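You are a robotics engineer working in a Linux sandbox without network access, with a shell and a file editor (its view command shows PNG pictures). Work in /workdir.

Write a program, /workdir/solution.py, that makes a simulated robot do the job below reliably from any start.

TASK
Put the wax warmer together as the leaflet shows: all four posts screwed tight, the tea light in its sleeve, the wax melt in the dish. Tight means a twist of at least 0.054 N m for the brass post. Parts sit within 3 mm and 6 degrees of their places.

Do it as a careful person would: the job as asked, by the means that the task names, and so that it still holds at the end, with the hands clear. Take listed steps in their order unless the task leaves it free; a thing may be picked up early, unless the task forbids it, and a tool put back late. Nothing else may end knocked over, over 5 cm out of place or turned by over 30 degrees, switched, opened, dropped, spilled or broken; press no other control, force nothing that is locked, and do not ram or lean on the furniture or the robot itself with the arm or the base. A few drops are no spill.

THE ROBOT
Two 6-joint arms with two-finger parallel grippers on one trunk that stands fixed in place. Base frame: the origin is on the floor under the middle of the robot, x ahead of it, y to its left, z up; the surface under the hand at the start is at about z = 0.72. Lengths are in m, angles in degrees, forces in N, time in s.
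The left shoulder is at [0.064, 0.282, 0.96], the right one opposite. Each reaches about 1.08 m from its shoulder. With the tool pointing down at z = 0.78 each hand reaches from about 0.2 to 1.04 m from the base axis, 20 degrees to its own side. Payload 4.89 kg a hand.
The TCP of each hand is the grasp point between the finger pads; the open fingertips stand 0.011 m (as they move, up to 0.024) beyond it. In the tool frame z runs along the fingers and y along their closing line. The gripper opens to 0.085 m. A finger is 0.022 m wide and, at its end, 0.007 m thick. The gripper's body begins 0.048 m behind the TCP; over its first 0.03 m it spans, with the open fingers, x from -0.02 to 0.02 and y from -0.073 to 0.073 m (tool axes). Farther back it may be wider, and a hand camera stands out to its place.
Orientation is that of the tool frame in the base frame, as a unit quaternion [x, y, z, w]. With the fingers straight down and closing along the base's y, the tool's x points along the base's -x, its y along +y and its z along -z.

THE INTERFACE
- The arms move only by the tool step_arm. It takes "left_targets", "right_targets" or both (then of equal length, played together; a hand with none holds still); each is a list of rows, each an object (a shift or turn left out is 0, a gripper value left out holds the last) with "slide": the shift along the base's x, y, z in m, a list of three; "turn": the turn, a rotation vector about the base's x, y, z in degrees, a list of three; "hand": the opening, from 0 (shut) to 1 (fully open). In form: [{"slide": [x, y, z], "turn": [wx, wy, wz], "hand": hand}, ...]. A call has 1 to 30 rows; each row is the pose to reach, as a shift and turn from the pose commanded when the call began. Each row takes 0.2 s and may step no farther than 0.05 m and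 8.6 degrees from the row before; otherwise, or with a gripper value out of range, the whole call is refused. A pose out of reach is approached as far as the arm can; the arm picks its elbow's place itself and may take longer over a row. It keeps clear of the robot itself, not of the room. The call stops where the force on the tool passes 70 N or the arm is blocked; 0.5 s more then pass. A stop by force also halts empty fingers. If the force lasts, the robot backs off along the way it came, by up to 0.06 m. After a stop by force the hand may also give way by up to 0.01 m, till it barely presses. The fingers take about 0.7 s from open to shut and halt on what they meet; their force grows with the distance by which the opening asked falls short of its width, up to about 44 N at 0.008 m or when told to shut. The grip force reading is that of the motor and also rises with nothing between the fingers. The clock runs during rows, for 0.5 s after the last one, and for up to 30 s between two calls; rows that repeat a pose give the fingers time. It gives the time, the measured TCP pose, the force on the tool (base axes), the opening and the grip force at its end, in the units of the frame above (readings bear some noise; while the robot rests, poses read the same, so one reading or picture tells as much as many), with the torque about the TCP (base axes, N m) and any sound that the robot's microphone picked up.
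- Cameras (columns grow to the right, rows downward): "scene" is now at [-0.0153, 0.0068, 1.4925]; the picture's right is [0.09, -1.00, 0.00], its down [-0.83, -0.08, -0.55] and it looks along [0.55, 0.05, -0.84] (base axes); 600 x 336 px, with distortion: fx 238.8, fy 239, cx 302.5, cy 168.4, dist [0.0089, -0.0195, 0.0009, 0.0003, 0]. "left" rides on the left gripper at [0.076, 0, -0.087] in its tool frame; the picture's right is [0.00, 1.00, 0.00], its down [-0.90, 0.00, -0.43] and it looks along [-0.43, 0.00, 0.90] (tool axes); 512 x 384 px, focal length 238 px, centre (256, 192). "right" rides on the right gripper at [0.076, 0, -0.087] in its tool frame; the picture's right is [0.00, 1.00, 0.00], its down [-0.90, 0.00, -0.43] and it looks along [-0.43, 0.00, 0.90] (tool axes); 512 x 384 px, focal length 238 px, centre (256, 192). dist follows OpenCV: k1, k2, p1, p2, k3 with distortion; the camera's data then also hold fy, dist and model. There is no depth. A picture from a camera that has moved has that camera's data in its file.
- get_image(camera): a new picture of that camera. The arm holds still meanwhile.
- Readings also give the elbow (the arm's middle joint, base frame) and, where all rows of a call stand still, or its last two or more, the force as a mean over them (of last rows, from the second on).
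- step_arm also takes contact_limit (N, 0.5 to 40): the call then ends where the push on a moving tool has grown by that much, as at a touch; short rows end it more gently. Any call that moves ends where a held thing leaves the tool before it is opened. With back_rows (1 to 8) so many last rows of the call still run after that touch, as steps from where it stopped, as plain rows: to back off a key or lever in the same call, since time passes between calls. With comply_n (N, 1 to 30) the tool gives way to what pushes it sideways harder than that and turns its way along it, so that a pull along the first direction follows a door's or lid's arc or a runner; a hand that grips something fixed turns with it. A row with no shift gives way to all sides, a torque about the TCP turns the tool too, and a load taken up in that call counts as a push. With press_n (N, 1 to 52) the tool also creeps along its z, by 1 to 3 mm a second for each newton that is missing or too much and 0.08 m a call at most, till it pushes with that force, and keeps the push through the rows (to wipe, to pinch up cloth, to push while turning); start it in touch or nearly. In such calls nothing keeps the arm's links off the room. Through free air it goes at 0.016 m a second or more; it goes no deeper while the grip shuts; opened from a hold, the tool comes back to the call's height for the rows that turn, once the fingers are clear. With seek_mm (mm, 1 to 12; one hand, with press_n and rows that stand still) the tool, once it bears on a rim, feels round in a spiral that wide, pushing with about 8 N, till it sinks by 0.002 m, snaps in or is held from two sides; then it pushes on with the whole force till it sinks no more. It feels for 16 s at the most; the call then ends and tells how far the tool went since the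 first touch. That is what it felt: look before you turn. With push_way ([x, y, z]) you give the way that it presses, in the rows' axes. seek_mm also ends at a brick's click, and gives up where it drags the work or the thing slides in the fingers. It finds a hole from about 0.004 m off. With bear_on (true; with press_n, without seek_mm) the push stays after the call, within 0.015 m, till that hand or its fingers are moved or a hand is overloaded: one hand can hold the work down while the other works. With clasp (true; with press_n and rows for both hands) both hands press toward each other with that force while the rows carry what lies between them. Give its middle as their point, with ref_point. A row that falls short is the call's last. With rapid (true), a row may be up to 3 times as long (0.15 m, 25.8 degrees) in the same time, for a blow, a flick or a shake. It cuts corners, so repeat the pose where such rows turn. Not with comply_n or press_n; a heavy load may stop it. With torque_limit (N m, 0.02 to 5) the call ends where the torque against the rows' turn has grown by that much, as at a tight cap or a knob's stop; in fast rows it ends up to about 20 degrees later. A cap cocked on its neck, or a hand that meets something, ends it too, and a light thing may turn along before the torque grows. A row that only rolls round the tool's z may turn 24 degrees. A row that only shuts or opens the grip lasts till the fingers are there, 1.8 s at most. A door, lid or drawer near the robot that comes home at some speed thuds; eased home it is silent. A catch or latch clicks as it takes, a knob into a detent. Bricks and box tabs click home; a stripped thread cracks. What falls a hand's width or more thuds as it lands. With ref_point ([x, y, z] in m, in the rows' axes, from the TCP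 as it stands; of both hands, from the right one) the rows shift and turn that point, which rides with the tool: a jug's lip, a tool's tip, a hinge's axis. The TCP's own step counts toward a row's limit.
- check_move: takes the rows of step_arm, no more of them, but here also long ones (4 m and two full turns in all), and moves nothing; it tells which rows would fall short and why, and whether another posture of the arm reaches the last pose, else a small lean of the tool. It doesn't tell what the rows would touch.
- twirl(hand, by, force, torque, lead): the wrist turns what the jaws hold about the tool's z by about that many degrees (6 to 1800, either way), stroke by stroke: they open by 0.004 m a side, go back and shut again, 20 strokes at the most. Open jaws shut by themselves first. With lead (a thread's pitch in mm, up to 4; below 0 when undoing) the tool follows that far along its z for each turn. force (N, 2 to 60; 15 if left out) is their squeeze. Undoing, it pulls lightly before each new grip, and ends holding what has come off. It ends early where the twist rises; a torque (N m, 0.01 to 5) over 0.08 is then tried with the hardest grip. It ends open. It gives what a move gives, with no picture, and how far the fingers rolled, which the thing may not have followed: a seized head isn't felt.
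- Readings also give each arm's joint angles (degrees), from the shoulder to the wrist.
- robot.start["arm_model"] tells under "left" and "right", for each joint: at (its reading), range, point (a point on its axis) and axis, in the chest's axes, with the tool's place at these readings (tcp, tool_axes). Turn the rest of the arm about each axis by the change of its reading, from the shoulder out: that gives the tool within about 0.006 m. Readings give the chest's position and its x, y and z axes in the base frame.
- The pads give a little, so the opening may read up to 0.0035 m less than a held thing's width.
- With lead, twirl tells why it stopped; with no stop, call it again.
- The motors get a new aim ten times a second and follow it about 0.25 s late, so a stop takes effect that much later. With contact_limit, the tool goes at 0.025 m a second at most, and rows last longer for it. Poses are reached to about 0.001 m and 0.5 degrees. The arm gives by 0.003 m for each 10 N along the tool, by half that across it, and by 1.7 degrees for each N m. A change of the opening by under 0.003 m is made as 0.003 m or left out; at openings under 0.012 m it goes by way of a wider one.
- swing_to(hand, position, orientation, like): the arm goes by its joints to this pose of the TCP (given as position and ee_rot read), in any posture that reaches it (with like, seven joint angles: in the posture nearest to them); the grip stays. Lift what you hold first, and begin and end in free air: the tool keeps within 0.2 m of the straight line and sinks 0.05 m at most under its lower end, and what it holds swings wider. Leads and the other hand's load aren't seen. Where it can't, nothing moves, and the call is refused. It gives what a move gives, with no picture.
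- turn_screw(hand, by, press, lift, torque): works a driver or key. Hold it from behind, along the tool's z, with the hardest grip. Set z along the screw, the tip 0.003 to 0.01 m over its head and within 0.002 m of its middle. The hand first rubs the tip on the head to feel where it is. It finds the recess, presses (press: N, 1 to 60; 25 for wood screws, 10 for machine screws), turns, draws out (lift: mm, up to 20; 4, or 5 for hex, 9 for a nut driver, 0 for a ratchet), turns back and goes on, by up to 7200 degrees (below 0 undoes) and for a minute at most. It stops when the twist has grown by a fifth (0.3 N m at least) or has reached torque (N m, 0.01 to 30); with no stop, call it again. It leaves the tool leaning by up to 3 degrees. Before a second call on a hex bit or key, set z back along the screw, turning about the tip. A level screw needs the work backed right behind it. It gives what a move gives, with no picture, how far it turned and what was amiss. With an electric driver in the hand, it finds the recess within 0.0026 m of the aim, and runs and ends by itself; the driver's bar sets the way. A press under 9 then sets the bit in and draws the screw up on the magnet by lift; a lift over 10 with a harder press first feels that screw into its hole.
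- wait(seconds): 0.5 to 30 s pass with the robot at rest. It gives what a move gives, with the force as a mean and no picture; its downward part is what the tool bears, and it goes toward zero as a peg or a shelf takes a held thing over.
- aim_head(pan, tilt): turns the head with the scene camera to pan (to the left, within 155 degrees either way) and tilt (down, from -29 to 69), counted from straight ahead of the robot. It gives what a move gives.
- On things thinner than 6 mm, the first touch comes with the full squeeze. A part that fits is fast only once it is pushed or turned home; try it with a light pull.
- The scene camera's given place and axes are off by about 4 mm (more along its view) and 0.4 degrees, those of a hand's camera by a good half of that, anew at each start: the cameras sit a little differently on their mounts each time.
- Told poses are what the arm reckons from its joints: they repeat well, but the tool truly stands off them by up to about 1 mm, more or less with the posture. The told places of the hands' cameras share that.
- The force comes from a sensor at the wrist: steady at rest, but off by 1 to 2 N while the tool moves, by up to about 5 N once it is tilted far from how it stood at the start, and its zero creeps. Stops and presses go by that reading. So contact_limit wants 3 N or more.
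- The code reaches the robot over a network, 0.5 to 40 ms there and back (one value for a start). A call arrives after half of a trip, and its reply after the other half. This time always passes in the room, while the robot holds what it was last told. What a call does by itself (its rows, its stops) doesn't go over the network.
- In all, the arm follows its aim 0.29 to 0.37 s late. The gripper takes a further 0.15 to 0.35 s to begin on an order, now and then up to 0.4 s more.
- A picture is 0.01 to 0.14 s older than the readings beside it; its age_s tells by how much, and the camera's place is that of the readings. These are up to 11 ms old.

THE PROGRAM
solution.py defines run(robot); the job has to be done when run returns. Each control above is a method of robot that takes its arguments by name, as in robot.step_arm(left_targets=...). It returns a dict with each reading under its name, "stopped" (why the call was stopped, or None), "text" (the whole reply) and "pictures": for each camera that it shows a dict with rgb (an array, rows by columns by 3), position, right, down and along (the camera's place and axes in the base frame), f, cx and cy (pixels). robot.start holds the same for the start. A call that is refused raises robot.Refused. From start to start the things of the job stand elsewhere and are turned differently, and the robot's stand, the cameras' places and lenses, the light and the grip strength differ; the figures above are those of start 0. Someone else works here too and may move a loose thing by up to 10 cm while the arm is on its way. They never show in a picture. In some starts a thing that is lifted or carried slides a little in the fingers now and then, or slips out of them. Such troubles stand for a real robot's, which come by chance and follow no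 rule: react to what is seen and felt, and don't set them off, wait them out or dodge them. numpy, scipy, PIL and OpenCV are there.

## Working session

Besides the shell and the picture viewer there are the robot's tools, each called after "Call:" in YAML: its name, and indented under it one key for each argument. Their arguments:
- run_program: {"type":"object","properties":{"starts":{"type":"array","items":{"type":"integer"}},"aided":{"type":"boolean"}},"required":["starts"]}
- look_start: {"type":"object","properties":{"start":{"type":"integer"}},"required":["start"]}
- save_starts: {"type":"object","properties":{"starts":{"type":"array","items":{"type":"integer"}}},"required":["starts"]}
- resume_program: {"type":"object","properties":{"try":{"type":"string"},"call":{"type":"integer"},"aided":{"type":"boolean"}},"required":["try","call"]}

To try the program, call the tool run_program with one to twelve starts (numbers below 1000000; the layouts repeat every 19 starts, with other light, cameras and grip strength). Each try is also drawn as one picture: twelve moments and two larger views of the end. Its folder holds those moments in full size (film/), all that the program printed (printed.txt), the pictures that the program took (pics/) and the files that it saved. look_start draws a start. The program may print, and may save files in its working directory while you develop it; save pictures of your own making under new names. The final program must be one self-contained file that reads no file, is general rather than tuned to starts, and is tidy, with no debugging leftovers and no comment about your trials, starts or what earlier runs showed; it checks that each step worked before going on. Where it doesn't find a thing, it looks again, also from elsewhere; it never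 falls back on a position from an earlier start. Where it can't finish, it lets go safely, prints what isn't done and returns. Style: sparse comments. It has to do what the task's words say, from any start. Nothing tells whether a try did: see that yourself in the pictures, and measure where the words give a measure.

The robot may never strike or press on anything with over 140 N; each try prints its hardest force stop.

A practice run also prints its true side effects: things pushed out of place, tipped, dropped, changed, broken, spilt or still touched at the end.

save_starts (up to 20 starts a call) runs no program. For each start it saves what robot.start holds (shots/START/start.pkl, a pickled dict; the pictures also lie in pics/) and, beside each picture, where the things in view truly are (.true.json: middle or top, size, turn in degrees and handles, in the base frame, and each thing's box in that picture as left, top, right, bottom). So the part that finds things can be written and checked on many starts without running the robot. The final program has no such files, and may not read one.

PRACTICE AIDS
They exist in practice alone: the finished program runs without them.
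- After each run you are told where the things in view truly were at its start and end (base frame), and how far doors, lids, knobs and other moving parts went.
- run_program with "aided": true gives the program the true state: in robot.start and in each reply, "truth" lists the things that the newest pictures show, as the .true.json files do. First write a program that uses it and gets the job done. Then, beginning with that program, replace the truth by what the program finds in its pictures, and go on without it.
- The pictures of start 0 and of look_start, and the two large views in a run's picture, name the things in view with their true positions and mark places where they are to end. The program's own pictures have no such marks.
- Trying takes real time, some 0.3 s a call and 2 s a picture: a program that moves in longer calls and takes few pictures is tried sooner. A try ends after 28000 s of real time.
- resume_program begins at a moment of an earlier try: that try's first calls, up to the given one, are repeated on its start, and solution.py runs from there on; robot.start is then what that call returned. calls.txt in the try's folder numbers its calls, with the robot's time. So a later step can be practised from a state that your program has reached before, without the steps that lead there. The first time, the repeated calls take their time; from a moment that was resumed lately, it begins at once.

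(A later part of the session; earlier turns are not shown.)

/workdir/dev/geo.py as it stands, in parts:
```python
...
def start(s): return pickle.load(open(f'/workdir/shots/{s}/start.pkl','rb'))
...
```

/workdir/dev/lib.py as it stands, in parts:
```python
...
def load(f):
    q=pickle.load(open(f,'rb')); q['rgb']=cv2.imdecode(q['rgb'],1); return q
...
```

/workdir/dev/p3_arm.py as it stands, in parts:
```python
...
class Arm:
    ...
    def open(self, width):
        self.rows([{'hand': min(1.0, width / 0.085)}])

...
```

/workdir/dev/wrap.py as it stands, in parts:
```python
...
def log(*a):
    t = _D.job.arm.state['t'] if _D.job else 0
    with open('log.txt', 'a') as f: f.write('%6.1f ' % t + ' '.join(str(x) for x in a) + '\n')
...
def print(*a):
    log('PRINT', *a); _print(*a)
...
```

Call:
run_program:
  starts: [19,20,21,22,23,24,25,26,27,28,29,30]
  aided: true

```text
start 19: the program ran to its end; ended at 668 s after 469 calls; force stops 0; side effects: none; picture: runs/015_start19/film.png
truly, at the start (base frame, m): warmer base middle [0.434, 0.095, 0.733], turned -151.0 degrees; tea light middle [0.506, 0.206, 0.728], turned -92.0 degrees; amber glass sleeve middle [0.428, 0.34, 0.743], turned 150.0 degrees; top ring middle [0.433, -0.129, 0.727], turned 106.0 degrees; melt dish middle [0.465, -0.252, 0.732], turned 168.0 degrees; wax melt middle [0.554, -0.022, 0.73], turned -80.0 degrees; brass post middle [0.59, 0.337, 0.769], turned -90.0 degrees; brass post middle [0.59, 0.289, 0.769], turned -90.0 degrees; brass post middle [0.59, 0.241, 0.769], turned -90.0 degrees; brass post middle [0.59, 0.193, 0.769], turned -90.0 degrees; wax warmer leaflet middle [0.724, 0.145, 0.848], turned -94.0 degrees; address label middle [0.568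, -0.415, 0.795], turned -90.0 degrees; wax melt box middle [0.375, -0.335, 0.736], turned -88.0 degrees; label feeder middle [0.606, -0.415, 0.757], turned -90.0 degrees; knobbed pot lid middle [0.48, 0.65, 1.286], turned -15.0 degrees; cedar candle tin middle [0.46, -0.41, 0.741], turned -90.0 degrees
truly, at the end (base frame, m): warmer base middle [0.425, 0.106, 0.733], turned -172.0 degrees; tea light middle [0.506, 0.206, 0.728], turned -92.0 degrees; amber glass sleeve middle [0.428, 0.34, 0.743], turned 150.0 degrees; top ring middle [0.433, -0.129, 0.727], turned 106.0 degrees; wax melt middle [0.554, -0.022, 0.73], turned -80.0 degrees; brass post middle [0.59, 0.337, 0.769], turned -90.0 degrees; brass post middle [0.591, 0.291, 0.769], turned -87.0 degrees; brass post middle [0.457, 0.081, 0.778], turned -55.0 degrees; brass post middle [0.45, 0.137, 0.778], turned -132.0 degrees; wax warmer leaflet middle [0.724, 0.145, 0.848], turned -94.0 degrees; pigment jar middle [0.53, 0.703, 0.884], turned -90.0 degrees
post: the post does not go in
post: the post does not go in
post: the post has left the fingers
post: a post is lost
post: a post is lost
post: a post is lost
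post: a post is lost
post: a post is lost
Not done: gave up on the post

start 20: the program ran to its end; ended at 964 s after 636 calls; force stops 0; side effects: apron brown on the floor; apron brown was pushed out of place; picture: runs/015_start20/film.png
truly, at the start (base frame, m): warmer base middle [0.42, -0.085, 0.733], turned -175.0 degrees; tea light middle [0.561, 0.176, 0.728], turned -86.0 degrees; amber glass sleeve middle [0.485, 0.036, 0.743], turned -173.0 degrees; top ring middle [0.566, -0.082, 0.727], turned -180.0 degrees; melt dish middle [0.53, -0.289, 0.732], turned 72.0 degrees; wax melt middle [0.473, 0.122, 0.73], turned -96.0 degrees; brass post middle [0.64, 0.337, 0.769], turned -90.0 degrees; brass post middle [0.64, 0.289, 0.769], turned -90.0 degrees; brass post middle [0.64, 0.241, 0.769], turned -90.0 degrees; brass post middle [0.64, 0.193, 0.769], turned -90.0 degrees; lid middle [0.58, 0.703, 0.929], turned -90.0 degrees; pigment jar middle [0.58, 0.703, 0.884], turned -90.0 degrees; brown apron middle [0.33, 0.729, 0.74], its own corners [[0.311, 0.961, 0.435], [0.323, 0.495, 0.435], [0.349, 0.479, 0.494], [0.346, 0.985, 0.491]], 7% lying open; lid middle [0.58, 0.833, 0.929], turned -90.0 degrees; pigment jar middle [0.58, 0.833, 0.884], turned -90.0 degrees; address label middle [0.618, -0.415, 0.795], turned -90.0 degrees
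truly, at the end (base frame, m): warmer base middle [0.399, -0.092, 0.733], turned 151.0 degrees; tea light middle [0.399, -0.092, 0.748], turned -50.0 degrees; amber glass sleeve middle [0.399, -0.092, 0.763], turned -161.0 degrees; top ring middle [0.399, -0.092, 0.82], turned 151.0 degrees; melt dish middle [0.399, -0.093, 0.831], turned 93.0 degrees; wax melt middle [0.4, -0.093, 0.843], turned -64.0 degrees; brass post middle [0.411, -0.13, 0.778], turned -44.0 degrees; brass post middle [0.361, -0.103, 0.778], turned -89.0 degrees; brass post middle [0.438, -0.08, 0.778], turned -34.0 degrees; brass post middle [0.388, -0.053, 0.778], turned -143.0 degrees; wax melt box middle [0.425, -0.335, 0.736], turned -88.0 degrees; cedar candle tin middle [0.51, -0.41, 0.741], turned -90.0 degrees; address label middle [0.618, -0.415, 0.795], turned -90.0 degrees; tea light box middle [0.41, -0.47, 0.738], turned -88.0 degrees; wax warmer leaflet middle [0.79, 0.108, 0.848], turned -88.0 degrees; label feeder middle [0.656, -0.415, 0.757], turned -90.0 degrees
The wax warmer is assembled.

start 21: the program ran to its end; ended at 1653 s after 1232 calls; force stops 0; side effects: none; picture: runs/015_start21/film.png
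truly, at the start (base frame, m): warmer base middle [0.508, 0.001, 0.733], turned 40.0 degrees; tea light middle [0.54, 0.275, 0.728], turned -169.0 degrees; amber glass sleeve middle [0.529, 0.175, 0.743], turned -169.0 degrees; top ring middle [0.566, -0.228, 0.727], turned 110.0 degrees; melt dish middle [0.421, -0.125, 0.732], turned -96.0 degrees; wax melt middle [0.588, -0.126, 0.73], turned 177.0 degrees; brass post middle [0.64, 0.287, 0.769], turned -90.0 degrees; brass post middle [0.64, 0.239, 0.769], turned -90.0 degrees; brass post middle [0.64, 0.191, 0.769], turned -90.0 degrees; brass post middle [0.64, 0.143, 0.769], turned -90.0 degrees; wax warmer leaflet middle [0.795, 0.016, 0.848], turned -90.0 degrees; wax melt box middle [0.425, -0.385, 0.736], turned -88.0 degrees; address label middle [0.618, -0.465, 0.795], turned -90.0 degrees; knobbed pot lid middle [0.53, 0.6, 1.286], turned -15.0 degrees
truly, at the end (base frame, m): warmer base middle [0.49, 0.002, 0.733], turned -8.0 degrees; tea light middle [0.489, 0.002, 0.748], turned -144.0 degrees; amber glass sleeve middle [0.489, 0.002, 0.763], turned 153.0 degrees; top ring middle [0.49, 0.002, 0.82], turned 82.0 degrees; melt dish middle [0.49, 0.002, 0.831], turned -124.0 degrees; wax melt middle [0.49, 0.002, 0.843], turned 154.0 degrees; brass post middle [0.458, -0.021, 0.778], turned -89.0 degrees; brass post middle [0.466, 0.035, 0.778], turned -158.0 degrees; brass post middle [0.513, -0.03, 0.778], turned -113.0 degrees; brass post middle [0.522, 0.026, 0.778], turned -159.0 degrees; wax warmer leaflet middle [0.795, 0.016, 0.848], turned -90.0 degrees; wax melt box middle [0.425, -0.385, 0.736], turned -88.0 degrees
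post: the post does not go in
The wax warmer is assembled.

start 22: the program ran to its end; ended at 67 s after 38 calls; force stops 0; side effects: none; picture: runs/015_start22/film.png
truly, at the start (base frame, m): warmer base middle [0.475, 0.048, 0.733], turned 87.0 degrees; tea light middle [0.588, 0.142, 0.728], turned 49.0 degrees; amber glass sleeve middle [0.749, 0.313, 0.743], turned -121.0 degrees; top ring middle [0.516, -0.155, 0.727], turned 19.0 degrees; melt dish middle [0.598, 0.039, 0.732], turned 49.0 degrees; wax melt middle [0.367, -0.155, 0.73], turned 6.0 degrees; brass post middle [0.64, 0.287, 0.769], turned -90.0 degrees; brass post middle [0.64, 0.239, 0.769], turned -90.0 degrees; brass post middle [0.64, 0.191, 0.769], turned -90.0 degrees; brass post middle [0.64, 0.143, 0.769], turned -90.0 degrees; wax warmer leaflet middle [0.797, 0.016, 0.848], turned -90.0 degrees; knobbed pot lid middle [0.53, 0.6, 1.286], turned -15.0 degrees; lid middle [0.58, 0.653, 0.929], turned -90.0 degrees; wax melt box middle [0.425, -0.385, 0.736], turned -88.0 degrees
truly, at the end (base frame, m): warmer base middle [0.475, 0.048, 0.733], turned 87.0 degrees; tea light middle [0.588, 0.142, 0.728], turned 49.0 degrees; amber glass sleeve middle [0.749, 0.313, 0.743], turned -121.0 degrees; top ring middle [0.516, -0.155, 0.727], turned 19.0 degrees; melt dish middle [0.598, 0.039, 0.732], turned 49.0 degrees; wax melt middle [0.367, -0.155, 0.73], turned 6.0 degrees; brass post middle [0.64, 0.287, 0.769], turned -90.0 degrees; brass post middle [0.64, 0.239, 0.769], turned -90.0 degrees; brass post middle [0.64, 0.191, 0.769], turned -90.0 degrees; brass post middle [0.598, 0.155, 0.742], turned -5.0 degrees; wax warmer leaflet middle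 [0.797, 0.016, 0.848], turned -90.0 degrees
post: stopped in row 4 (right hand): the held thing left the tool; the commanded pose is now the measured one
post: a post is lost
post: a post is lost
post: a post is lost
post: a post is lost
post: a post is lost
Not done: gave up on the post

start 23: the program ran to its end; ended at 826 s after 688 calls; force stops 0; side effects: none; picture: runs/015_start23/film.png
truly, at the start (base frame, m): warmer base middle [0.431, -0.014, 0.733], turned -118.0 degrees; tea light middle [0.373, 0.099, 0.728], turned -35.0 degrees; amber glass sleeve middle [0.485, 0.11, 0.743], turned 72.0 degrees; top ring middle [0.485, -0.179, 0.727], turned 58.0 degrees; melt dish middle [0.334, -0.172, 0.732], turned -82.0 degrees; wax melt middle [0.599, -0.231, 0.73], turned -15.0 degrees; brass post middle [0.59, 0.287, 0.769], turned -90.0 degrees; brass post middle [0.59, 0.239, 0.769], turned -90.0 degrees; brass post middle [0.59, 0.191, 0.769], turned -90.0 degrees; brass post middle [0.59, 0.143, 0.769], turned -90.0 degrees; lid middle [0.53, 0.653, 0.929], turned -90.0 degrees; lid middle [0.53, 0.783, 0.929], turned -90.0 degrees; pigment jar middle [0.53, 0.653, 0.884], turned -90.0 degrees; pigment jar middle [0.53, 0.783, 0.884], turned -90.0 degrees; brown apron middle [0.28, 0.679, 0.74], its own corners [[0.261, 0.911, 0.435], [0.274, 0.445, 0.435], [0.299, 0.429, 0.494], [0.296, 0.936, 0.491]], 7% lying open; wax warmer leaflet middle [0.752, 0.03, 0.848], turned -89.0 degrees
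truly, at the end (base frame, m): warmer base middle [0.512, -0.025, 0.733], turned -158.0 degrees; tea light middle [0.379, 0.128, 0.728], turned 5.0 degrees; amber glass sleeve middle [0.495, 0.12, 0.743], turned 83.0 degrees; top ring middle [0.485, -0.179, 0.727], turned 58.0 degrees; melt dish middle [0.334, -0.172, 0.732], turned -82.0 degrees; wax melt middle [0.599, -0.231, 0.73], turned -15.0 degrees; brass post middle [0.59, 0.287, 0.769], turned -90.0 degrees; brass post middle [0.59, 0.239, 0.769], turned -90.0 degrees; brass post middle [0.59, 0.191, 0.769], turned -90.0 degrees; brass post middle [0.527, 0.012, 0.778], turned -145.0 degrees; wax warmer leaflet middle [0.752, 0.03, 0.848], turned -89.0 degrees; lid middle [0.53, 0.653, 0.929], turned -90.0 degrees; pigment jar middle [0.53, 0.653, 0.884], turned -90.0 degrees; brown apron middle [0.28, 0.679, 0.74], its own corners [[0.261, 0.911, 0.435], [0.274, 0.445, 0.435], [0.299, 0.429, 0.494], [0.296, 0.936, 0.491]], 7% lying open; wax melt box middle [0.375, -0.385, 0.736], turned -88.0 degrees
post: the fingers did not close on the post
post: no free path
post: a post is lost
post: a post is lost
post: a post is lost
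post: a post is lost
post: a post is lost
Not done: gave up on the post

start 24: the program ran to its end; ended at 759 s after 617 calls; force stops 0; side effects: none; picture: runs/015_start24/film.png
truly, at the start (base frame, m): warmer base middle [0.449, 0.075, 0.733], turned 104.0 degrees; tea light middle [0.472, 0.299, 0.728], turned -153.0 degrees; amber glass sleeve middle [0.422, 0.198, 0.743], turned -75.0 degrees; top ring middle [0.528, -0.252, 0.727], turned 174.0 degrees; melt dish middle [0.521, -0.061, 0.732], turned 162.0 degrees; wax melt middle [0.4, -0.143, 0.73], turned -102.0 degrees; brass post middle [0.64, 0.287, 0.769], turned -90.0 degrees; brass post middle [0.64, 0.239, 0.769], turned -90.0 degrees; brass post middle [0.64, 0.191, 0.769], turned -90.0 degrees; brass post middle [0.64, 0.143, 0.769], turned -90.0 degrees; wax warmer leaflet middle [0.793, -0.006, 0.848], turned -92.0 degrees; wax melt box middle [0.425, -0.385, 0.736], turned -88.0 degrees; knobbed pot lid middle [0.53, 0.6, 1.286], turned -15.0 degrees; address label middle [0.618, -0.465, 0.795], turned -90.0 degrees; pigment jar middle [0.58, 0.653, 0.884], turned -90.0 degrees
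truly, at the end (base frame, m): warmer base middle [0.46, 0.149, 0.733], turned -17.0 degrees; tea light middle [0.472, 0.299, 0.728], turned -153.0 degrees; amber glass sleeve middle [0.426, 0.226, 0.743], turned -56.0 degrees; top ring middle [0.528, -0.252, 0.727], turned 174.0 degrees; melt dish middle [0.521, -0.061, 0.732], turned 162.0 degrees; wax melt middle [0.4, -0.143, 0.73], turned -102.0 degrees; brass post middle [0.64, 0.287, 0.769], turned -90.0 degrees; brass post middle [0.64, 0.239, 0.769], turned -90.0 degrees; brass post middle [0.64, 0.191, 0.769], turned -90.0 degrees; brass post middle [0.479, 0.113, 0.778], turned 108.0 degrees; wax warmer leaflet middle [0.793, -0.006, 0.848], turned -92.0 degrees
post: the post does not go in
post: the post does not come tight
post: the fingers did not close on the post
post: the fingers did not close on the post
post: the fingers did not close on the post
post: the fingers did not close on the post
post: the fingers did not close on the post
Not done: gave up on the post

start 25: the program ran to its end; ended at 2013 s after 1659 calls; force stops 0; side effects: none; picture: runs/015_start25/film.png
truly, at the start (base frame, m): warmer base middle [0.588, 0.067, 0.733], turned -41.0 degrees; tea light middle [0.511, 0.344, 0.728], turned 36.0 degrees; amber glass sleeve middle [0.502, 0.203, 0.743], turned -41.0 degrees; top ring middle [0.555, -0.139, 0.727], turned -84.0 degrees; melt dish middle [0.432, -0.009, 0.732], turned 163.0 degrees; wax melt middle [0.428, -0.111, 0.73], turned -50.0 degrees; brass post middle [0.64, 0.337, 0.769], turned -90.0 degrees; brass post middle [0.64, 0.289, 0.769], turned -90.0 degrees; brass post middle [0.64, 0.241, 0.769], turned -90.0 degrees; brass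 post middle [0.64, 0.193, 0.769], turned -90.0 degrees; lid middle [0.58, 0.703, 0.929], turned -90.0 degrees; pigment jar middle [0.58, 0.703, 0.884], turned -90.0 degrees; wax warmer leaflet middle [0.797, 0.08, 0.848], turned -89.0 degrees; address label middle [0.618, -0.415, 0.795], turned -90.0 degrees; wax melt box middle [0.425, -0.335, 0.736], turned -88.0 degrees; cedar candle tin middle [0.51, -0.41, 0.741], turned -90.0 degrees
truly, at the end (base frame, m): warmer base middle [0.542, 0.138, 0.733], turned 167.0 degrees; tea light middle [0.542, 0.138, 0.748], turned 62.0 degrees; amber glass sleeve middle [0.543, 0.138, 0.763], turned 6.0 degrees; top ring middle [0.543, 0.138, 0.82], turned -104.0 degrees; melt dish middle [0.543, 0.138, 0.831], turned -152.0 degrees; wax melt middle [0.543, 0.138, 0.843], turned -77.0 degrees; brass post middle [0.508, 0.117, 0.778], turned -73.0 degrees; brass post middle [0.521, 0.172, 0.778], turned -120.0 degrees; brass post middle [0.576, 0.159, 0.778], turned 121.0 degrees; wax warmer leaflet middle [0.797, 0.08, 0.848], turned -89.0 degrees
post: the post does not come tight
post: the post does not come tight
The wax warmer is assembled.

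start 26: the program ran to its end; ended at 956 s after 633 calls; force stops 0; side effects: none; picture: runs/015_start26/film.png
truly, at the start (base frame, m): warmer base middle [0.563, 0.121, 0.733], turned -28.0 degrees; tea light middle [0.609, 0.265, 0.728], turned 42.0 degrees; amber glass sleeve middle [0.689, 0.177, 0.743], turned 117.0 degrees; top ring middle [0.703, -0.058, 0.727], turned -77.0 degrees; melt dish middle [0.585, -0.163, 0.732], turned -48.0 degrees; wax melt middle [0.682, -0.157, 0.73], turned 77.0 degrees; brass post middle [0.79, 0.287, 0.769], turned -90.0 degrees; brass post middle [0.79, 0.239, 0.769], turned -90.0 degrees; brass post middle [0.79, 0.191, 0.769], turned -90.0 degrees; brass post middle [0.79, 0.143, 0.769], turned -90.0 degrees; wax melt box middle [0.575, -0.385, 0.736], turned -88.0 degrees; lid middle [0.73, 0.653, 0.929], turned -90.0 degrees; knobbed pot lid middle [0.68, 0.6, 1.286], turned -15.0 degrees; cedar candle tin middle [0.66, -0.46, 0.741], turned -90.0 degrees; pigment jar middle [0.73, 0.653, 0.884], turned -90.0 degrees; address label middle [0.768, -0.465, 0.795], turned -90.0 degrees
truly, at the end (base frame, m): warmer base middle [0.535, 0.13, 0.733], turned -80.0 degrees; tea light middle [0.535, 0.129, 0.748], turned 52.0 degrees; amber glass sleeve middle [0.535, 0.13, 0.763], turned 97.0 degrees; top ring middle [0.535, 0.129, 0.82], turned -81.0 degrees; melt dish middle [0.535, 0.129, 0.831], turned -48.0 degrees; wax melt middle [0.535, 0.13, 0.843], turned 75.0 degrees; brass post middle [0.512, 0.097, 0.778], turned -80.0 degrees; brass post middle [0.503, 0.153, 0.778], turned -150.0 degrees; brass post middle [0.568, 0.107, 0.778], turned -95.0 degrees; brass post middle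 [0.559, 0.162, 0.778], turned -155.0 degrees; wax warmer leaflet middle [0.936, -0.066, 0.848], turned -93.0 degrees
The wax warmer is assembled.

start 27: the program ran to its end; ended at 899 s after 595 calls; force stops 0; side effects: none; picture: runs/015_start27/film.png
truly, at the start (base frame, m): warmer base middle [0.519, -0.181, 0.733], turned 149.0 degrees; tea light middle [0.5, 0.337, 0.728], turned -146.0 degrees; amber glass sleeve middle [0.677, -0.04, 0.743], turned -55.0 degrees; top ring middle [0.672, -0.185, 0.727], turned -91.0 degrees; melt dish middle [0.557, 0.067, 0.732], turned 94.0 degrees; wax melt middle [0.598, -0.072, 0.73], turned 91.0 degrees; brass post middle [0.69, 0.337, 0.769], turned -90.0 degrees; brass post middle [0.69, 0.289, 0.769], turned -90.0 degrees; brass post middle [0.69, 0.241, 0.769], turned -90.0 degrees; brass post middle [0.69, 0.193, 0.769], turned -90.0 degrees; address label middle [0.668, -0.415, 0.795], turned -90.0 degrees; label feeder middle [0.706, -0.415, 0.757], turned -90.0 degrees; cedar candle tin middle [0.56, -0.41, 0.741], turned -90.0 degrees; wax melt box middle [0.475, -0.335, 0.736], turned -88.0 degrees; fig candle tin middle [0.56, -0.5, 0.741], turned -90.0 degrees; tea light box middle [0.46, -0.47, 0.738], turned -88.0 degrees
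truly, at the end (base frame, m): warmer base middle [0.521, -0.178, 0.733], turned 142.0 degrees; tea light middle [0.521, -0.178, 0.748], turned -149.0 degrees; amber glass sleeve middle [0.521, -0.177, 0.763], turned -22.0 degrees; top ring middle [0.521, -0.178, 0.82], turned -38.0 degrees; melt dish middle [0.521, -0.177, 0.831], turned 116.0 degrees; wax melt middle [0.52, -0.178, 0.843], turned 137.0 degrees; brass post middle [0.526, -0.217, 0.778], turned -18.0 degrees; brass post middle [0.481, -0.183, 0.778], turned -106.0 degrees; brass post middle [0.561, -0.173, 0.778], turned -64.0 degrees; brass post middle [0.516, -0.138, 0.778], turned -117.0 degrees; wax melt box middle [0.475, -0.335, 0.736], turned -88.0 degrees; cedar candle tin middle [0.56, -0.41, 0.741], turned -90.0 degrees; address label middle [0.668, -0.415, 0.795], turned -90.0 degrees; label feeder middle [0.706, -0.415, 0.757], turned -90.0 degrees; tea light box middle [0.46, -0.47, 0.738], turned -88.0 degrees; fig candle tin middle [0.56, -0.5, 0.741], turned -90.0 degrees
The wax warmer is assembled.

start 28: the program ran to its end; ended at 2485 s after 2088 calls; force stops 0; side effects: none; picture: runs/015_start28/film.png
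truly, at the start (base frame, m): warmer base middle [0.578, -0.019, 0.733], turned 13.0 degrees; tea light middle [0.399, 0.306, 0.728], turned 31.0 degrees; amber glass sleeve middle [0.561, 0.165, 0.743], turned 163.0 degrees; top ring middle [0.589, -0.184, 0.727], turned 8.0 degrees; melt dish middle [0.392, -0.117, 0.732], turned 81.0 degrees; wax melt middle [0.451, -0.009, 0.73], turned -17.0 degrees; brass post middle [0.64, 0.287, 0.769], turned -90.0 degrees; brass post middle [0.64, 0.239, 0.769], turned -90.0 degrees; brass post middle [0.64, 0.191, 0.769], turned -90.0 degrees; brass post middle [0.64, 0.143, 0.769], turned -90.0 degrees; wax warmer leaflet middle [0.784, -0.003, 0.848], turned -86.0 degrees; address label middle [0.618, -0.465, 0.795], turned -90.0 degrees; label feeder middle [0.656, -0.465, 0.757], turned -90.0 degrees; wax melt box middle [0.425, -0.385, 0.736], turned -88.0 degrees; cedar candle tin middle [0.51, -0.46, 0.741], turned -90.0 degrees
truly, at the end (base frame, m): warmer base middle [0.552, 0.032, 0.733], turned -112.0 degrees; tea light middle [0.552, 0.031, 0.748], turned 54.0 degrees; amber glass sleeve middle [0.552, 0.032, 0.763], turned -149.0 degrees; top ring middle [0.551, 0.032, 0.82], turned -22.0 degrees; melt dish middle [0.551, 0.032, 0.831], turned 124.0 degrees; wax melt middle [0.552, 0.032, 0.843], turned -24.0 degrees; brass post middle [0.515, 0.016, 0.778], turned -124.0 degrees; brass post middle [0.536, 0.068, 0.778], turned 178.0 degrees; brass post middle [0.588, 0.048, 0.778], turned 88.0 degrees; brass post middle [0.568, -0.005, 0.778], turned 123.0 degrees; wax warmer leaflet middle [0.784, -0.003, 0.848], turned -86.0 degrees
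post: the post does not come tight
post: the post does not come tight
tea light: the tea light is not in its seat
The wax warmer is assembled.

start 29: the program ran to its end; ended at 1030 s after 672 calls; force stops 0; side effects: none; picture: runs/015_start29/film.png
truly, at the start (base frame, m): warmer base middle [0.555, -0.08, 0.733], turned 156.0 degrees; tea light middle [0.515, 0.132, 0.728], turned 171.0 degrees; amber glass sleeve middle [0.508, 0.245, 0.743], turned 70.0 degrees; top ring middle [0.713, -0.084, 0.727], turned -3.0 degrees; melt dish middle [0.652, 0.06, 0.732], turned -76.0 degrees; wax melt middle [0.662, -0.253, 0.73], turned 26.0 degrees; brass post middle [0.74, 0.287, 0.769], turned -90.0 degrees; brass post middle [0.74, 0.239, 0.769], turned -90.0 degrees; brass post middle [0.74, 0.191, 0.769], turned -90.0 degrees; brass post middle [0.74, 0.143, 0.769], turned -90.0 degrees; wax warmer leaflet middle [0.896, 0.015, 0.848], turned -90.0 degrees; wax melt box middle [0.525, -0.385, 0.736], turned -88.0 degrees; address label middle [0.718, -0.465, 0.795], turned -90.0 degrees; cedar candle tin middle [0.61, -0.46, 0.741], turned -90.0 degrees; knobbed pot lid middle [0.63, 0.6, 1.286], turned -15.0 degrees; label feeder middle [0.756, -0.465, 0.757], turned -90.0 degrees
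truly, at the end (base frame, m): warmer base middle [0.548, -0.079, 0.733], turned 137.0 degrees; tea light middle [0.548, -0.08, 0.748], turned 168.0 degrees; amber glass sleeve middle [0.548, -0.08, 0.763], turned 87.0 degrees; top ring middle [0.548, -0.079, 0.82], turned 46.0 degrees; melt dish middle [0.549, -0.079, 0.831], turned -44.0 degrees; wax melt middle [0.548, -0.079, 0.843], turned 68.0 degrees; brass post middle [0.55, -0.119, 0.778], turned -23.0 degrees; brass post middle [0.508, -0.081, 0.778], turned -107.0 degrees; brass post middle [0.588, -0.078, 0.778], turned -23.0 degrees; brass post middle [0.547, -0.039, 0.778], turned -128.0 degrees; wax melt box middle [0.525, -0.385, 0.736], turned -88.0 degrees; wax warmer leaflet middle [0.896, 0.015, 0.848], turned -90.0 degrees; cedar candle tin middle [0.61, -0.46, 0.741], turned -90.0 degrees; address label middle [0.718, -0.465, 0.795], turned -90.0 degrees
wax melt: the wax melt is not in its seat
wax melt: the wax melt is not to be seen
The wax warmer is assembled.

start 30: the program ran to its end; ended at 1884 s after 1344 calls; force stops 0; side effects: ww ring is still touched; picture: runs/015_start30/film.png
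truly, at the start (base frame, m): warmer base middle [0.546, 0.136, 0.733], turned -110.0 degrees; tea light middle [0.713, 0.393, 0.728], turned -89.0 degrees; amber glass sleeve middle [0.514, 0.345, 0.743], turned -94.0 degrees; top ring middle [0.568, -0.02, 0.727], turned -86.0 degrees; melt dish middle [0.428, -0.146, 0.732], turned -114.0 degrees; wax melt middle [0.412, -0.06, 0.73], turned 147.0 degrees; brass post middle [0.64, 0.387, 0.769], turned -90.0 degrees; brass post middle [0.64, 0.339, 0.769], turned -90.0 degrees; brass post middle [0.64, 0.291, 0.769], turned -90.0 degrees; brass post middle [0.64, 0.243, 0.769], turned -90.0 degrees; wax warmer leaflet middle [0.792, 0.144, 0.848], turned -88.0 degrees; wax melt box middle [0.425, -0.285, 0.736], turned -88.0 degrees; address label middle [0.618, -0.365, 0.795], turned -90.0 degrees; lid middle [0.58, 0.753, 0.929], turned -90.0 degrees; pigment jar middle [0.58, 0.753, 0.884], turned -90.0 degrees; cedar candle tin middle [0.51, -0.36, 0.741], turned -90.0 degrees
truly, at the end (base frame, m): warmer base middle [0.533, 0.173, 0.733], turned 95.0 degrees; tea light middle [0.533, 0.174, 0.748], turned -84.0 degrees; amber glass sleeve middle [0.533, 0.173, 0.763], turned -119.0 degrees; top ring middle [0.532, 0.174, 0.844], turned -81.0 degrees; melt dish middle [0.428, -0.146, 0.732], turned -114.0 degrees; wax melt middle [0.412, -0.06, 0.73], turned 147.0 degrees; brass post middle [0.502, 0.199, 0.778], turned -135.0 degrees; brass post middle [0.559, 0.204, 0.778], turned 167.0 degrees; brass post middle [0.507, 0.142, 0.778], turned -131.0 degrees; brass post middle [0.564, 0.147, 0.778], turned 100.0 degrees; wax warmer leaflet middle [0.797, 0.136, 0.848], turned -89.0 degrees
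tea light: the fingers met something on their way round the tea light
tea light: the fingers met something on their way round the tea light
tea light: the fingers met something on their way round the tea light
top ring: the top ring does not go in
top ring: the top ring does not go in
top ring: the top ring does not go in
top ring: the top ring does not go in
top ring: the top ring does not go in
top ring: the top ring does not go in
Not done: gave up on the top ring
```

```bash
cd /workdir; grep -E "turn|twist|place |close" runs/015_start26/log.txt | sed -n 1,34p | cut -c1-120; echo; for s in 19 20 21 23 24 25 26 27 28 29 30; do echo -n "$s F=$(grep -m1 'close (' runs/015_start$s/log.txt | sed 's/.*, //') "; done
```

```text
  49.0 close (0.0122, 40.4)
  85.3 place ('post', 2)
 104.4 twist 0.018
 105.6 close (0.0122, 41.1)
 109.4    turn 14 -322.0 False h -121 M 0.02 z 0.8155 [-1.0, -1.9, 4.2]
 116.2 close (0.0122, 40.8)
 121.0    turn 14 -322.0 False h -121 M 0.01 z 0.8121 [-1.5, -1.0, 6.4]
 127.7 close (0.0122, 40.9)
 132.0    turn 14 -322.0 False h -120 M 0.03 z 0.8088 [-1.5, -0.9, 6.5]
 138.6 close (0.0115, 40.2)
 143.9    turn 14 -322.0 False h -121 M 0.03 z 0.8052 [-1.2, -0.4, 4.5]
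 150.5 close (0.0122, 40.8)
 155.5    turn 29 -319.0 True h 61 M -0.06 z 0.8027 [-0.8, 0.0, 0.4]
 156.5    turn 2 -3 False h 58 M 0.09 z 0.8026 [-1.6, -1.5, 8.3]
 157.5    turn 2 -3 False h 55 M 0.09 z 0.8026 [-1.7, -0.9, 6.5]
 158.6    turn 2 -3 False h 52 M 0.1 z 0.8026 [-1.1, -0.8, 4.7]
 159.6    turn 2 -3 False h 49 M 0.09 z 0.8027 [-1.3, -0.9, 6.6]
 160.6    turn 2 -3 False h 46 M 0.17 z 0.8027 [-1.7, -0.2, 6.1]
 165.7 twist 0.046
 166.5    turn 15 -165.0 True h 46 M -0.08 z 0.8027 [-0.1, 1.0, 0.4]
 167.5    turn 2 -3 False h 43 M 0.09 z 0.8027 [-1.6, -1.0, 8.7]
 168.6    turn 2 -3 False h 40 M 0.1 z 0.8027 [-1.2, -0.9, 6.1]
 169.6    turn 2 -3 False h 37 M 0.15 z 0.8027 [-1.1, -1.5, 6.0]
 174.7 twist 0.054
 175.5    turn 14 -154.0 True h 36 M -0.05 z 0.8026 [0.1, 0.9, 0.7]
 176.5    turn 2 -3 False h 34 M 0.08 z 0.8025 [-1.5, -1.1, 8.6]
 177.5    turn 2 -3 False h 31 M 0.13 z 0.8025 [-0.6, -1.3, 6.3]
 178.5    turn 2 -3 False h 28 M 0.15 z 0.8025 [-1.1, -0.7, 6.4]
 183.7 twist 0.056
 184.5    turn 13 -143.0 True h 26 M -0.06 z 0.8027 [0.1, 0.9, 0.5]
 185.5    turn 2 -3 False h 24 M 0.1 z 0.8027 [-1.2, -1.3, 8.7]
 186.5    turn 2 -3 False h 21 M 0.13 z 0.8027 [-0.9, -0.7, 6.6]
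 187.5    turn 2 -3 False h 18 M 0.16 z 0.8027 [-0.5, -0.3, 6.1]
 192.7 twist 0.062

19 F=35.4) 20 F=39.0) 21 F=21.7) 23 F=24.8) 24 F=32.8) 25 F=31.7) 26 F=40.4) 27 F=23.0) 28 F=40.9) 29 F=36.7) 30 F=29.7) 
```

```bash
cd /workdir && cat > dev/tw.py <<'E'
import re,sys,glob
for d in sys.argv[1:]:
    out=[];cur=None
    for l in open(d+'/log.txt'):
        if ' place (' in l and 'post' in l: cur=dict(z=None,s='',n=0,tot=0,h=None); out.append(cur)
        if cur is None: continue
        m=re.search(r'twist (\S+)',l)
        if m:
            if cur['z'] is None: cur['z']=float(m[1])
            elif cur['n']<3: cur['s']+=' [%.0f]'%((float(m[1])-cur['z'])*1000)
        m=re.search(r'close \((\S+), (\S+)\)',l)
        if m and cur['z'] is not None and 'F' not in cur: cur['F']=m[2]
        m=re.search(r'turn (\d+) (\S+) (\w+) h (\S+) M (\S+)',l)
        if m and cur['z'] is not None:
            if abs(float(m[2]))>5:
                if m[3]=='True': cur['n']+=1
                if cur['n']<3: cur['s']+=' S%s'%m[4] if m[3]=='True' else '.'
            elif cur['n']<3: cur['s']+=' %.0f'%((float(m[5])-cur['z'])*100)
    for c in out[:4]: print(d[-2:],c.get('F'),c['z'],c['s'][:110])
E
python3 dev/tw.py runs/015_start{20,21,23,24,25,27,28}
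```

```text
20 39.1 0.012 .... S59 4 4 5 8 9 6 15 [24] S38 9 13 8 [16]
20 39.0 0.012 .... S48 9 10 10 [52] S39 9 8 15 [54]
20 38.3 0.018 .... S53 7 8 10 9 [44] S40 9 10 15 [26]
20 38.6 0.018 .... S47 8 7 9 10 16 [102]
21 21.6 -0.01 .... S54 6 9 10 11 [60] S41 8 9 7 9 8 7 10 5 8 10 [44]
21 22.1 0.006 .... S53 5 3 7 8 9 8 7 11 7 6 [18] S18 7 9 8 5 5 4 9 10 7 6 [18]
21 21.5 0.012 .... S61 2 4 3 7 5 6 7 9 8 6 [2] S30 5 4 7 6 6 9 8 5 7 9 [12]
21 22.1 -0.022 .... S174 0 1 2 [16] S52 8 7 11 7 6 5 5 5 9 12 [72]
23 24.9 0.01 .... S58 5 8 5 7 6 7 9 7 9 8 [30] S27 8 8 8 10 7 3 4 6 9 9 [50]
24 32.7 -0.014 .... S64 5 7 6 8 8 7 8 10 11 [44] S37 4 7 7 10 7 11 [42]
25 32.2 0.002 .... S61 8 7 8 9 10 12 [14] S42 10 12 11 [38]
25 31.6 -0.002 .... S61 8 8 8 10 10 [24] S46 8 10 10 [14]
25 31.6 -0.036 .... S63 10 10 10 [50] S53 10 8 10 12 [34]
25 31.7 -0.016 .... S66 5 7 6 7 6 7 10 13 [4] S42 8 8 10 6 9 13 14 [64]
27 22.9 0.024 .... S42 6 9 5 7 8 11 7 7 8 6 [36] S10 4 8 8 8 6 8 9 13 [72]
27 23.2 0.016 .... S34 11 9 11 [40] S24 7 11 8 8 [50]
27 22.6 0.04 .... S33 6 8 8 8 8 6 6 5 5 5 [4] S2 4 7 10 8 4 8 3 9 9 7 [-10]
27 22.9 0.028 .... S29 5 8 7 10 8 7 8 8 9 9 [44] S-8 7 8 8 0 7 8 8 9 7 8 [38]
28 40.7 0.006 .... S48 6 8 8 10 13 [52] S32 7 7 7 14 [58]
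28 40.6 -0.004 .... S51 6 8 10 7 10 [-8] S37 8 7 14 [36]
28 41.5 -0.004 .... S59 6 7 6 6 9 9 10 [20] S37 9 8 8 10 10 [-8]
28 40.3 -0.012 .... S56 7 6 10 9 12 [60] S40 9 9 9 [22]
```

View /workdir/runs/015_start20/film.png

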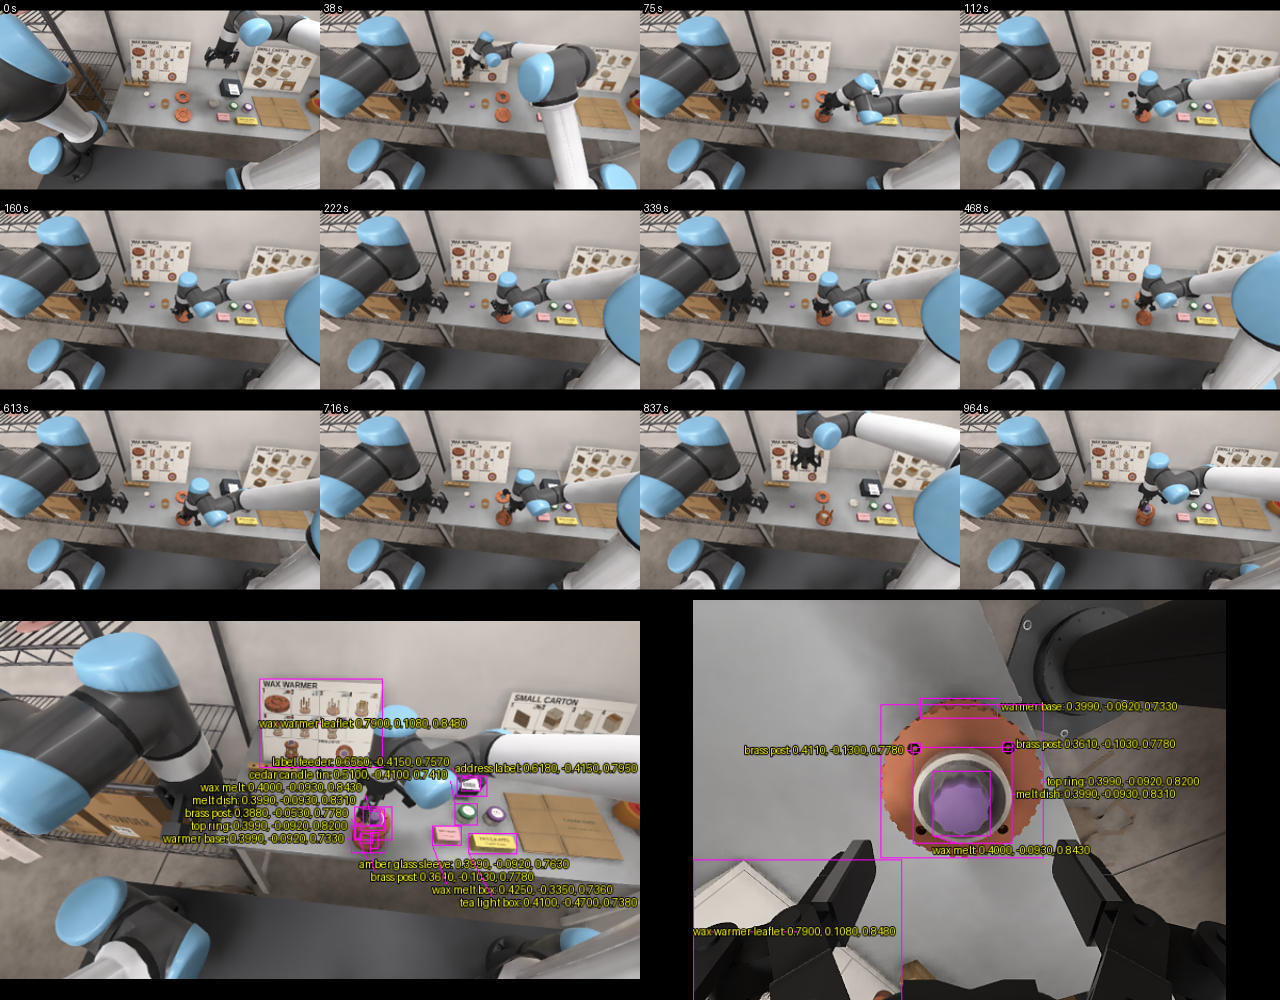

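```bash
cd /workdir && ls runs/015_start20/film | head -14 | tr '\n' ' '; head -4 runs/015_start20/calls.txt | cut -c1-250; python3 - <<'E'
import cv2,glob,numpy as np,pickle
f=sorted(glob.glob('runs/015_start20/film/*'))
g=sorted(glob.glob('runs/015_start25/film/*'))
ims=[cv2.resize(cv2.imread(x),(600,336))[:, :330] for x in (f[0],f[1],f[10],g[0],g[1],g[10])]
cv2.imwrite('/tmp/a.png',cv2.resize(np.vstack([np.hstack(ims[:3]),np.hstack(ims[3:])]),None,fx=1.2,fy=1.2))
for p in sorted(glob.glob('runs/015_start20/*.pkl')):
    q=pickle.load(open(p,'rb'))
    for t in q['truth']:
        if 'apron' in t['name']: print(p[-30:],t['centre'])
q=pickle.load(open(sorted(glob.glob('runs/015_start20/*.pkl'))[0],'rb'))['state']; print({k:v for k,v in q.items() if k.startswith('left') and ('elbow' in k or 'joint' in k or 'pos' in k)})
E
```

```text
00_0s.png 01_38s.png 02_75s.png 03_112s.png 04_160s.png 05_222s.png 06_339s.png 07_468s.png 08_613s.png 09_716s.png 10_837s.png 11_964s.png 1 3.5 s step_arm
2 5.9 s step_arm
3 6.0 s get_image
4 9.5 s step_arm
{'left_position': [0.2196, 0.22, 1.0798], 'left_joint angles': [19.9, -39.8, 0.0, 124.6, 84.8, 90.0, 19.9], 'left_elbow': [-0.1979, 0.506, 1.2859]}
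```

View /tmp/a.png

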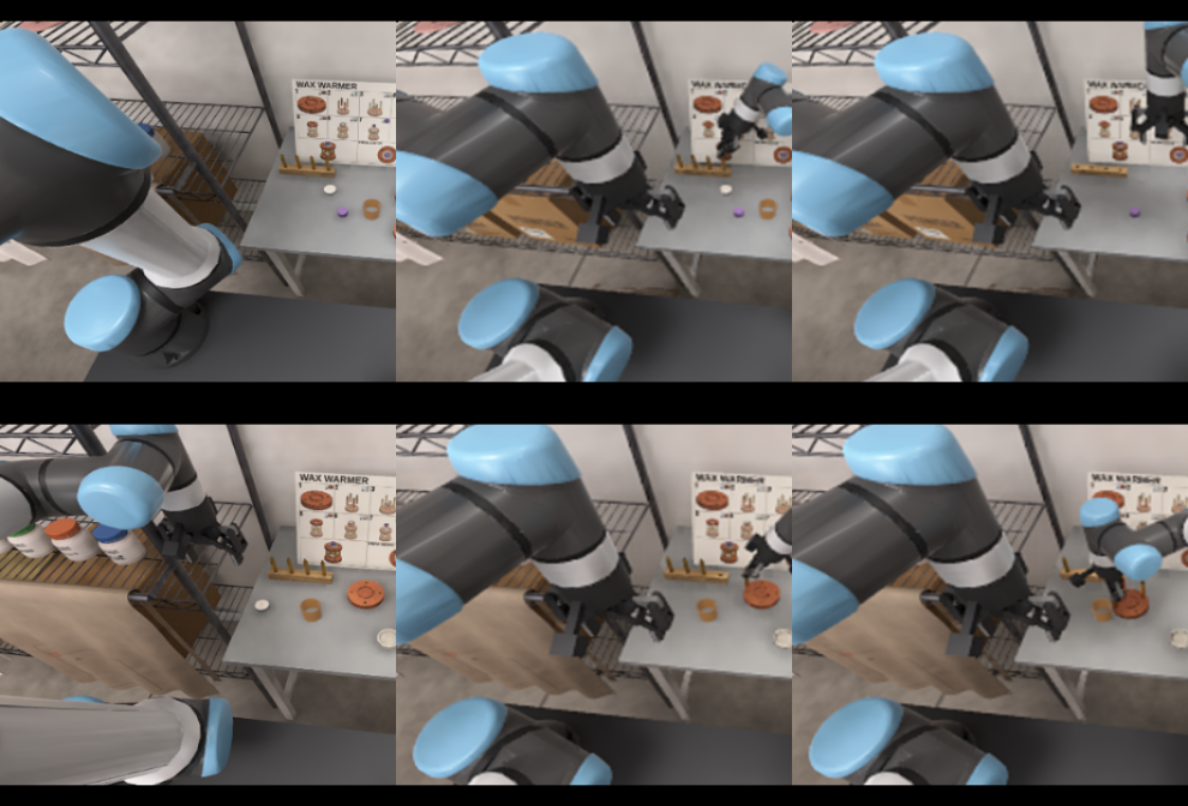

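```bash
cd /workdir && python3 - <<'E'
import pickle,numpy as np
for s in range(19):
    d=pickle.load(open(f'shots/{s}/start.pkl','rb'))
    print(s,np.round(d['left_position'],2),np.round(d['left_joint angles']).astype(int),np.round(d['left_elbow'],2),'|',np.round(d['right_joint angles']).astype(int))
m=d['arm_model']['left']; print(m if len(str(m))<1100 else str(m)[:1100])
E
for s in 19 21 22 23 24 25 26 27 28 29 30; do head -1 runs/015_start$s/calls.txt | cut -d' ' -f2 | tr '\n' ' '; done
```

```text
0 [0.37 0.3  0.98] [ -2 -22   0 132 110  90  -2] [-0.1   0.41  1.35] | [ 22  15   0  91 106  90  22]
1 [0.42 0.21 1.06] [ 11 -12   0 113 101  90  11] [-0.03  0.43  1.38] | [ 11  16   0  86 102  90  11]
2 [0.42 0.22 1.06] [ 10 -14   0 114 100  90   9] [-0.04  0.43  1.37] | [  8  18   0  94 112  90   8]
3 [0.4  0.26 0.99] [  5 -16   0 126 110  90   5] [-0.06  0.42  1.37] | [ 19  12   0  97 109  90  19]
4 [0.38 0.28 1.07] [  1 -23   0 119  96  90   1] [-0.11  0.42  1.35] | [ 20  13   0  92 106  90  20]
5 [0.37 0.29 1.02] [ -1 -24   0 126 102  90  -1] [-0.11  0.41  1.35] | [ 22  14   0  86 100  90  23]
6 [0.37 0.3  1.05] [ -3 -26   0 123  97  90  -3] [-0.13  0.4   1.34] | [ 20  13   0  94 107  90  20]
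7 [0.49 0.38 1.05] [-13 -10   0 112 102  90 -13] [-0.01  0.4   1.38] | [ 18  10   0  91 101  90  18]
8 [0.48 0.3  1.07] [ -1 -10   0 110 100  90  -1] [-0.01  0.41  1.38] | [  6  15   0  95 110  90   6]
9 [0.42 0.22 1.01] [ 10 -12   0 119 108  90  10] [-0.02  0.43  1.38] | [  7  16   0  92 108  90   7]
10 [0.38 0.28 0.97] [  1 -19   0 131 112  90   0] [-0.08  0.41  1.36] | [ 16   8   0  95 104  90  17]
11 [0.43 0.36 0.99] [-13 -17   0 127 111  90 -13] [-0.06  0.39  1.37] | [26 19  0 80 99 90 26]
12 [0.43 0.36 0.96] [-13 -15   0 130 115  90 -13] [-0.05  0.39  1.37] | [ 22  22   0  85 107  90  22]
13 [0.51 0.37 1.05] [-11  -6   0 109 103  90 -11] [0.02 0.41 1.38] | [ 21  29   0  78 108  90  21]
14 [0.32 0.21 1.07] [ 15 -26   0 120  95  90  15] [-0.12  0.46  1.34] | [ 22  16   0  91 107  90  22]
15 [0.5  0.34 1.03] [ -7  -7   0 114 107  90  -7] [0.01 0.41 1.38] | [ 18  20   0  81 101  90  18]
16 [0.38 0.29 1.01] [  0 -22   0 128 106  90   0] [-0.1   0.41  1.35] | [ 15  12   0  92 104  90  15]
17 [0.42 0.38 1.03] [-15 -21   0 123 103  90 -15] [-0.08  0.38  1.36] | [ 22  15   0  90 106  90  22]
18 [0.3  0.37 0.97] [-20 -40   0 141 100  90 -20] [-0.2   0.32  1.28] | [ 27  20   0  83 103  90  27]
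{'at': [-19.79, -40.44, 0.0, 140.82, 100.51, 90.08, -19.82], 'range': [[-170.0, 170.0], [-95.0, 112.0], [0.0, 0.0], [2.0, 164.0], [-66.0, 273.0], [-170.0, 170.0], [-175.0, 175.0]], 'point': [[0.06, 0.42, 0.0], [0.1067, 0.2902, 0.0], [0.1067, 0.2902, 0.0], [-0.197, 0.3201, 0.3235], [0.1658, 0.4506, 0.2528], [0.2088, 0.3311, 0.2528], [0.303, 0.3652, 0.1531]], 'axis': [[0.0, 0.0, -1.0], [-0.3386, 0.9409, 0.0], [0.0, 0.0, 0.0], [-0.3386, 0.9409, 0.0], [0.3386, -0.9409, 0.0], [0.9409, 0.3386, 0.0023], [-0.0017, -0.0021, 1.0]], 'slides': [False, False, False, False, False, False, False], 'tcp': [0.3033, 0.3655, 0.011], 'tool_axes': [[-1.0, 0.0006, -0.0017], [0.0006, 1.0, 0.0021], [0.0017, 0.0021, -1.0]]}
2.1 2.1 2.0 2.0 2.1 2.5 2.8 2.6 2.1 2.5 2.5 
```

Call:
save_starts:
  starts: [20,31,32,33,34,35,36,37,38,39,40,41,42,43,44,45,46,47,48,58]

```text
shots/20: start.pkl, pics/000_scene.true.json, pics/000_right.true.json, pics/000_left.true.json
shots/31: start.pkl, pics/000_scene.true.json, pics/000_right.true.json, pics/000_left.true.json
shots/32: start.pkl, pics/000_scene.true.json, pics/000_right.true.json, pics/000_left.true.json
shots/33: start.pkl, pics/000_scene.true.json, pics/000_right.true.json, pics/000_left.true.json
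shots/34: start.pkl, pics/000_scene.true.json, pics/000_right.true.json, pics/000_left.true.json
shots/35: start.pkl, pics/000_scene.true.json, pics/000_right.true.json, pics/000_left.true.json
shots/36: start.pkl, pics/000_scene.true.json, pics/000_right.true.json, pics/000_left.true.json
shots/37: start.pkl, pics/000_scene.true.json, pics/000_right.true.json, pics/000_left.true.json
shots/38: start.pkl, pics/000_scene.true.json, pics/000_right.true.json, pics/000_left.true.json
shots/39: start.pkl, pics/000_scene.true.json, pics/000_right.true.json, pics/000_left.true.json
shots/40: start.pkl, pics/000_scene.true.json, pics/000_right.true.json, pics/000_left.true.json
shots/41: start.pkl, pics/000_scene.true.json, pics/000_right.true.json, pics/000_left.true.json
shots/42: start.pkl, pics/000_scene.true.json, pics/000_right.true.json, pics/000_left.true.json
shots/43: start.pkl, pics/000_scene.true.json, pics/000_right.true.json, pics/000_left.true.json
shots/44: start.pkl, pics/000_scene.true.json, pics/000_right.true.json, pics/000_left.true.json
shots/45: start.pkl, pics/000_scene.true.json, pics/000_right.true.json, pics/000_left.true.json
shots/46: start.pkl, pics/000_scene.true.json, pics/000_right.true.json, pics/000_left.true.json
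shots/47: start.pkl, pics/000_scene.true.json, pics/000_right.true.json, pics/000_left.true.json
shots/48: start.pkl, pics/000_scene.true.json, pics/000_right.true.json, pics/000_left.true.json
shots/58: start.pkl, pics/000_scene.true.json, pics/000_right.true.json, pics/000_left.true.json
```

```bash
cd /workdir && python3 - <<'E'
import pickle,numpy as np,os
for s in sorted(int(x) for x in os.listdir('shots')):
    if s<19: continue
    d=pickle.load(open(f'shots/{s}/start.pkl','rb'))
    print(s,np.round(d['left_position'],2),np.round(d['left_joint angles']).astype(int),'|',np.round(d['right_position'],2),np.round(d['right_joint angles']).astype(int)[[0,1,3,6]])
d=pickle.load(open(f'shots/20/start.pkl','rb')); print(d['left_ee_rot'],d['left_elbow'],[k for k in d if 'left' not in k and 'right' not in k])
E
```

```text
20 [0.37 0.63 0.98] [-56 -16   0 127 112  90 -56] | [ 0.56 -0.22  1.03] [  8   6 100   8]
31 [0.38 0.41 1.  ] [-24 -27   0 131 104  90 -24] | [ 0.56 -0.04  1.07] [25 17 82 25]
32 [0.47 0.31 0.99] [ -3  -8   0 120 112  90  -3] | [ 0.64 -0.08  0.99] [19 25 81 19]
33 [0.33 0.21 1.01] [ 16 -23   0 127 104  90  16] | [ 0.56 -0.05  1.07] [24 16 83 24]
34 [0.49 0.27 1.05] [  2  -6   0 110 104  90   2] | [ 0.55 -0.13  1.  ] [18 12 99 18]
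35 [0.45 0.34 1.03] [ -8 -14   0 120 106  90  -8] | [ 0.64 -0.12  1.04] [16 21 80 16]
36 [0.32 0.35 1.07] [-16 -38   0 126  88  90 -16] | [0.56 0.   1.  ] [28 23 84 28]
37 [0.41 0.38 0.97] [-16 -18   0 132 113  90 -16] | [ 0.56 -0.01  0.98] [28 23 87 28]
38 [0.34 0.33 1.05] [ -9 -33   0 126  94  90  -9] | [ 0.56 -0.08  1.06] [22 14 87 22]
39 [0.53 0.2  1.01] [ 11   4   0 105 109  90  11] | [ 0.52 -0.21  1.02] [  9   2 107   9]
40 [0.39 0.28 1.  ] [  1 -20   0 127 107  90   1] | [ 0.54 -0.14  1.04] [16  8 97 16]
41 [0.38 0.28 1.  ] [  1 -21   0 128 107  90   1] | [ 0.56 -0.07  1.07] [22 14 85 22]
42 [0.39 0.28 0.96] [  2 -18   0 132 114  90   2] | [ 0.67 -0.16  0.99] [11 24 84 11]
43 [0.38 0.28 1.04] [  1 -22   0 123 101  90   1] | [ 0.55 -0.09  1.01] [21 15 93 21]
44 [0.37 0.3  1.05] [ -2 -26   0 123  98  90  -2] | [ 0.55 -0.09  0.99] [21 16 95 21]
45 [0.47 0.31 0.97] [ -3  -7   0 122 115  90  -3] | [ 0.61 -0.19  1.03] [ 9 14 90  9]
46 [0.29 0.54 0.98] [-58 -38   0 139 101  90 -58] | [ 0.65 -0.24  1.01] [ 4 17 90  4]
47 [0.4  0.25 0.99] [  6 -14   0 126 111  90   6] | [ 0.62 -0.21  1.04] [ 8 14 89  8]
48 [0.46 0.31 0.98] [ -4  -9   0 122 113  90  -4] | [ 0.58 -0.18  1.04] [11 11 93 11]
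58 [0.52 0.2  0.99] [ 10   5   0 108 113  90  10] | [ 0.62 -0.3   0.97] [ -1  14 101  -1]
[0.0, 1.0, 0.0, 0.0] [0.0011, 0.3221, 1.369] ['stopped', 'text', 't', 'chest position', 'chest axes', 'head pan, tilt', 'pictures', 'arm_model']
```

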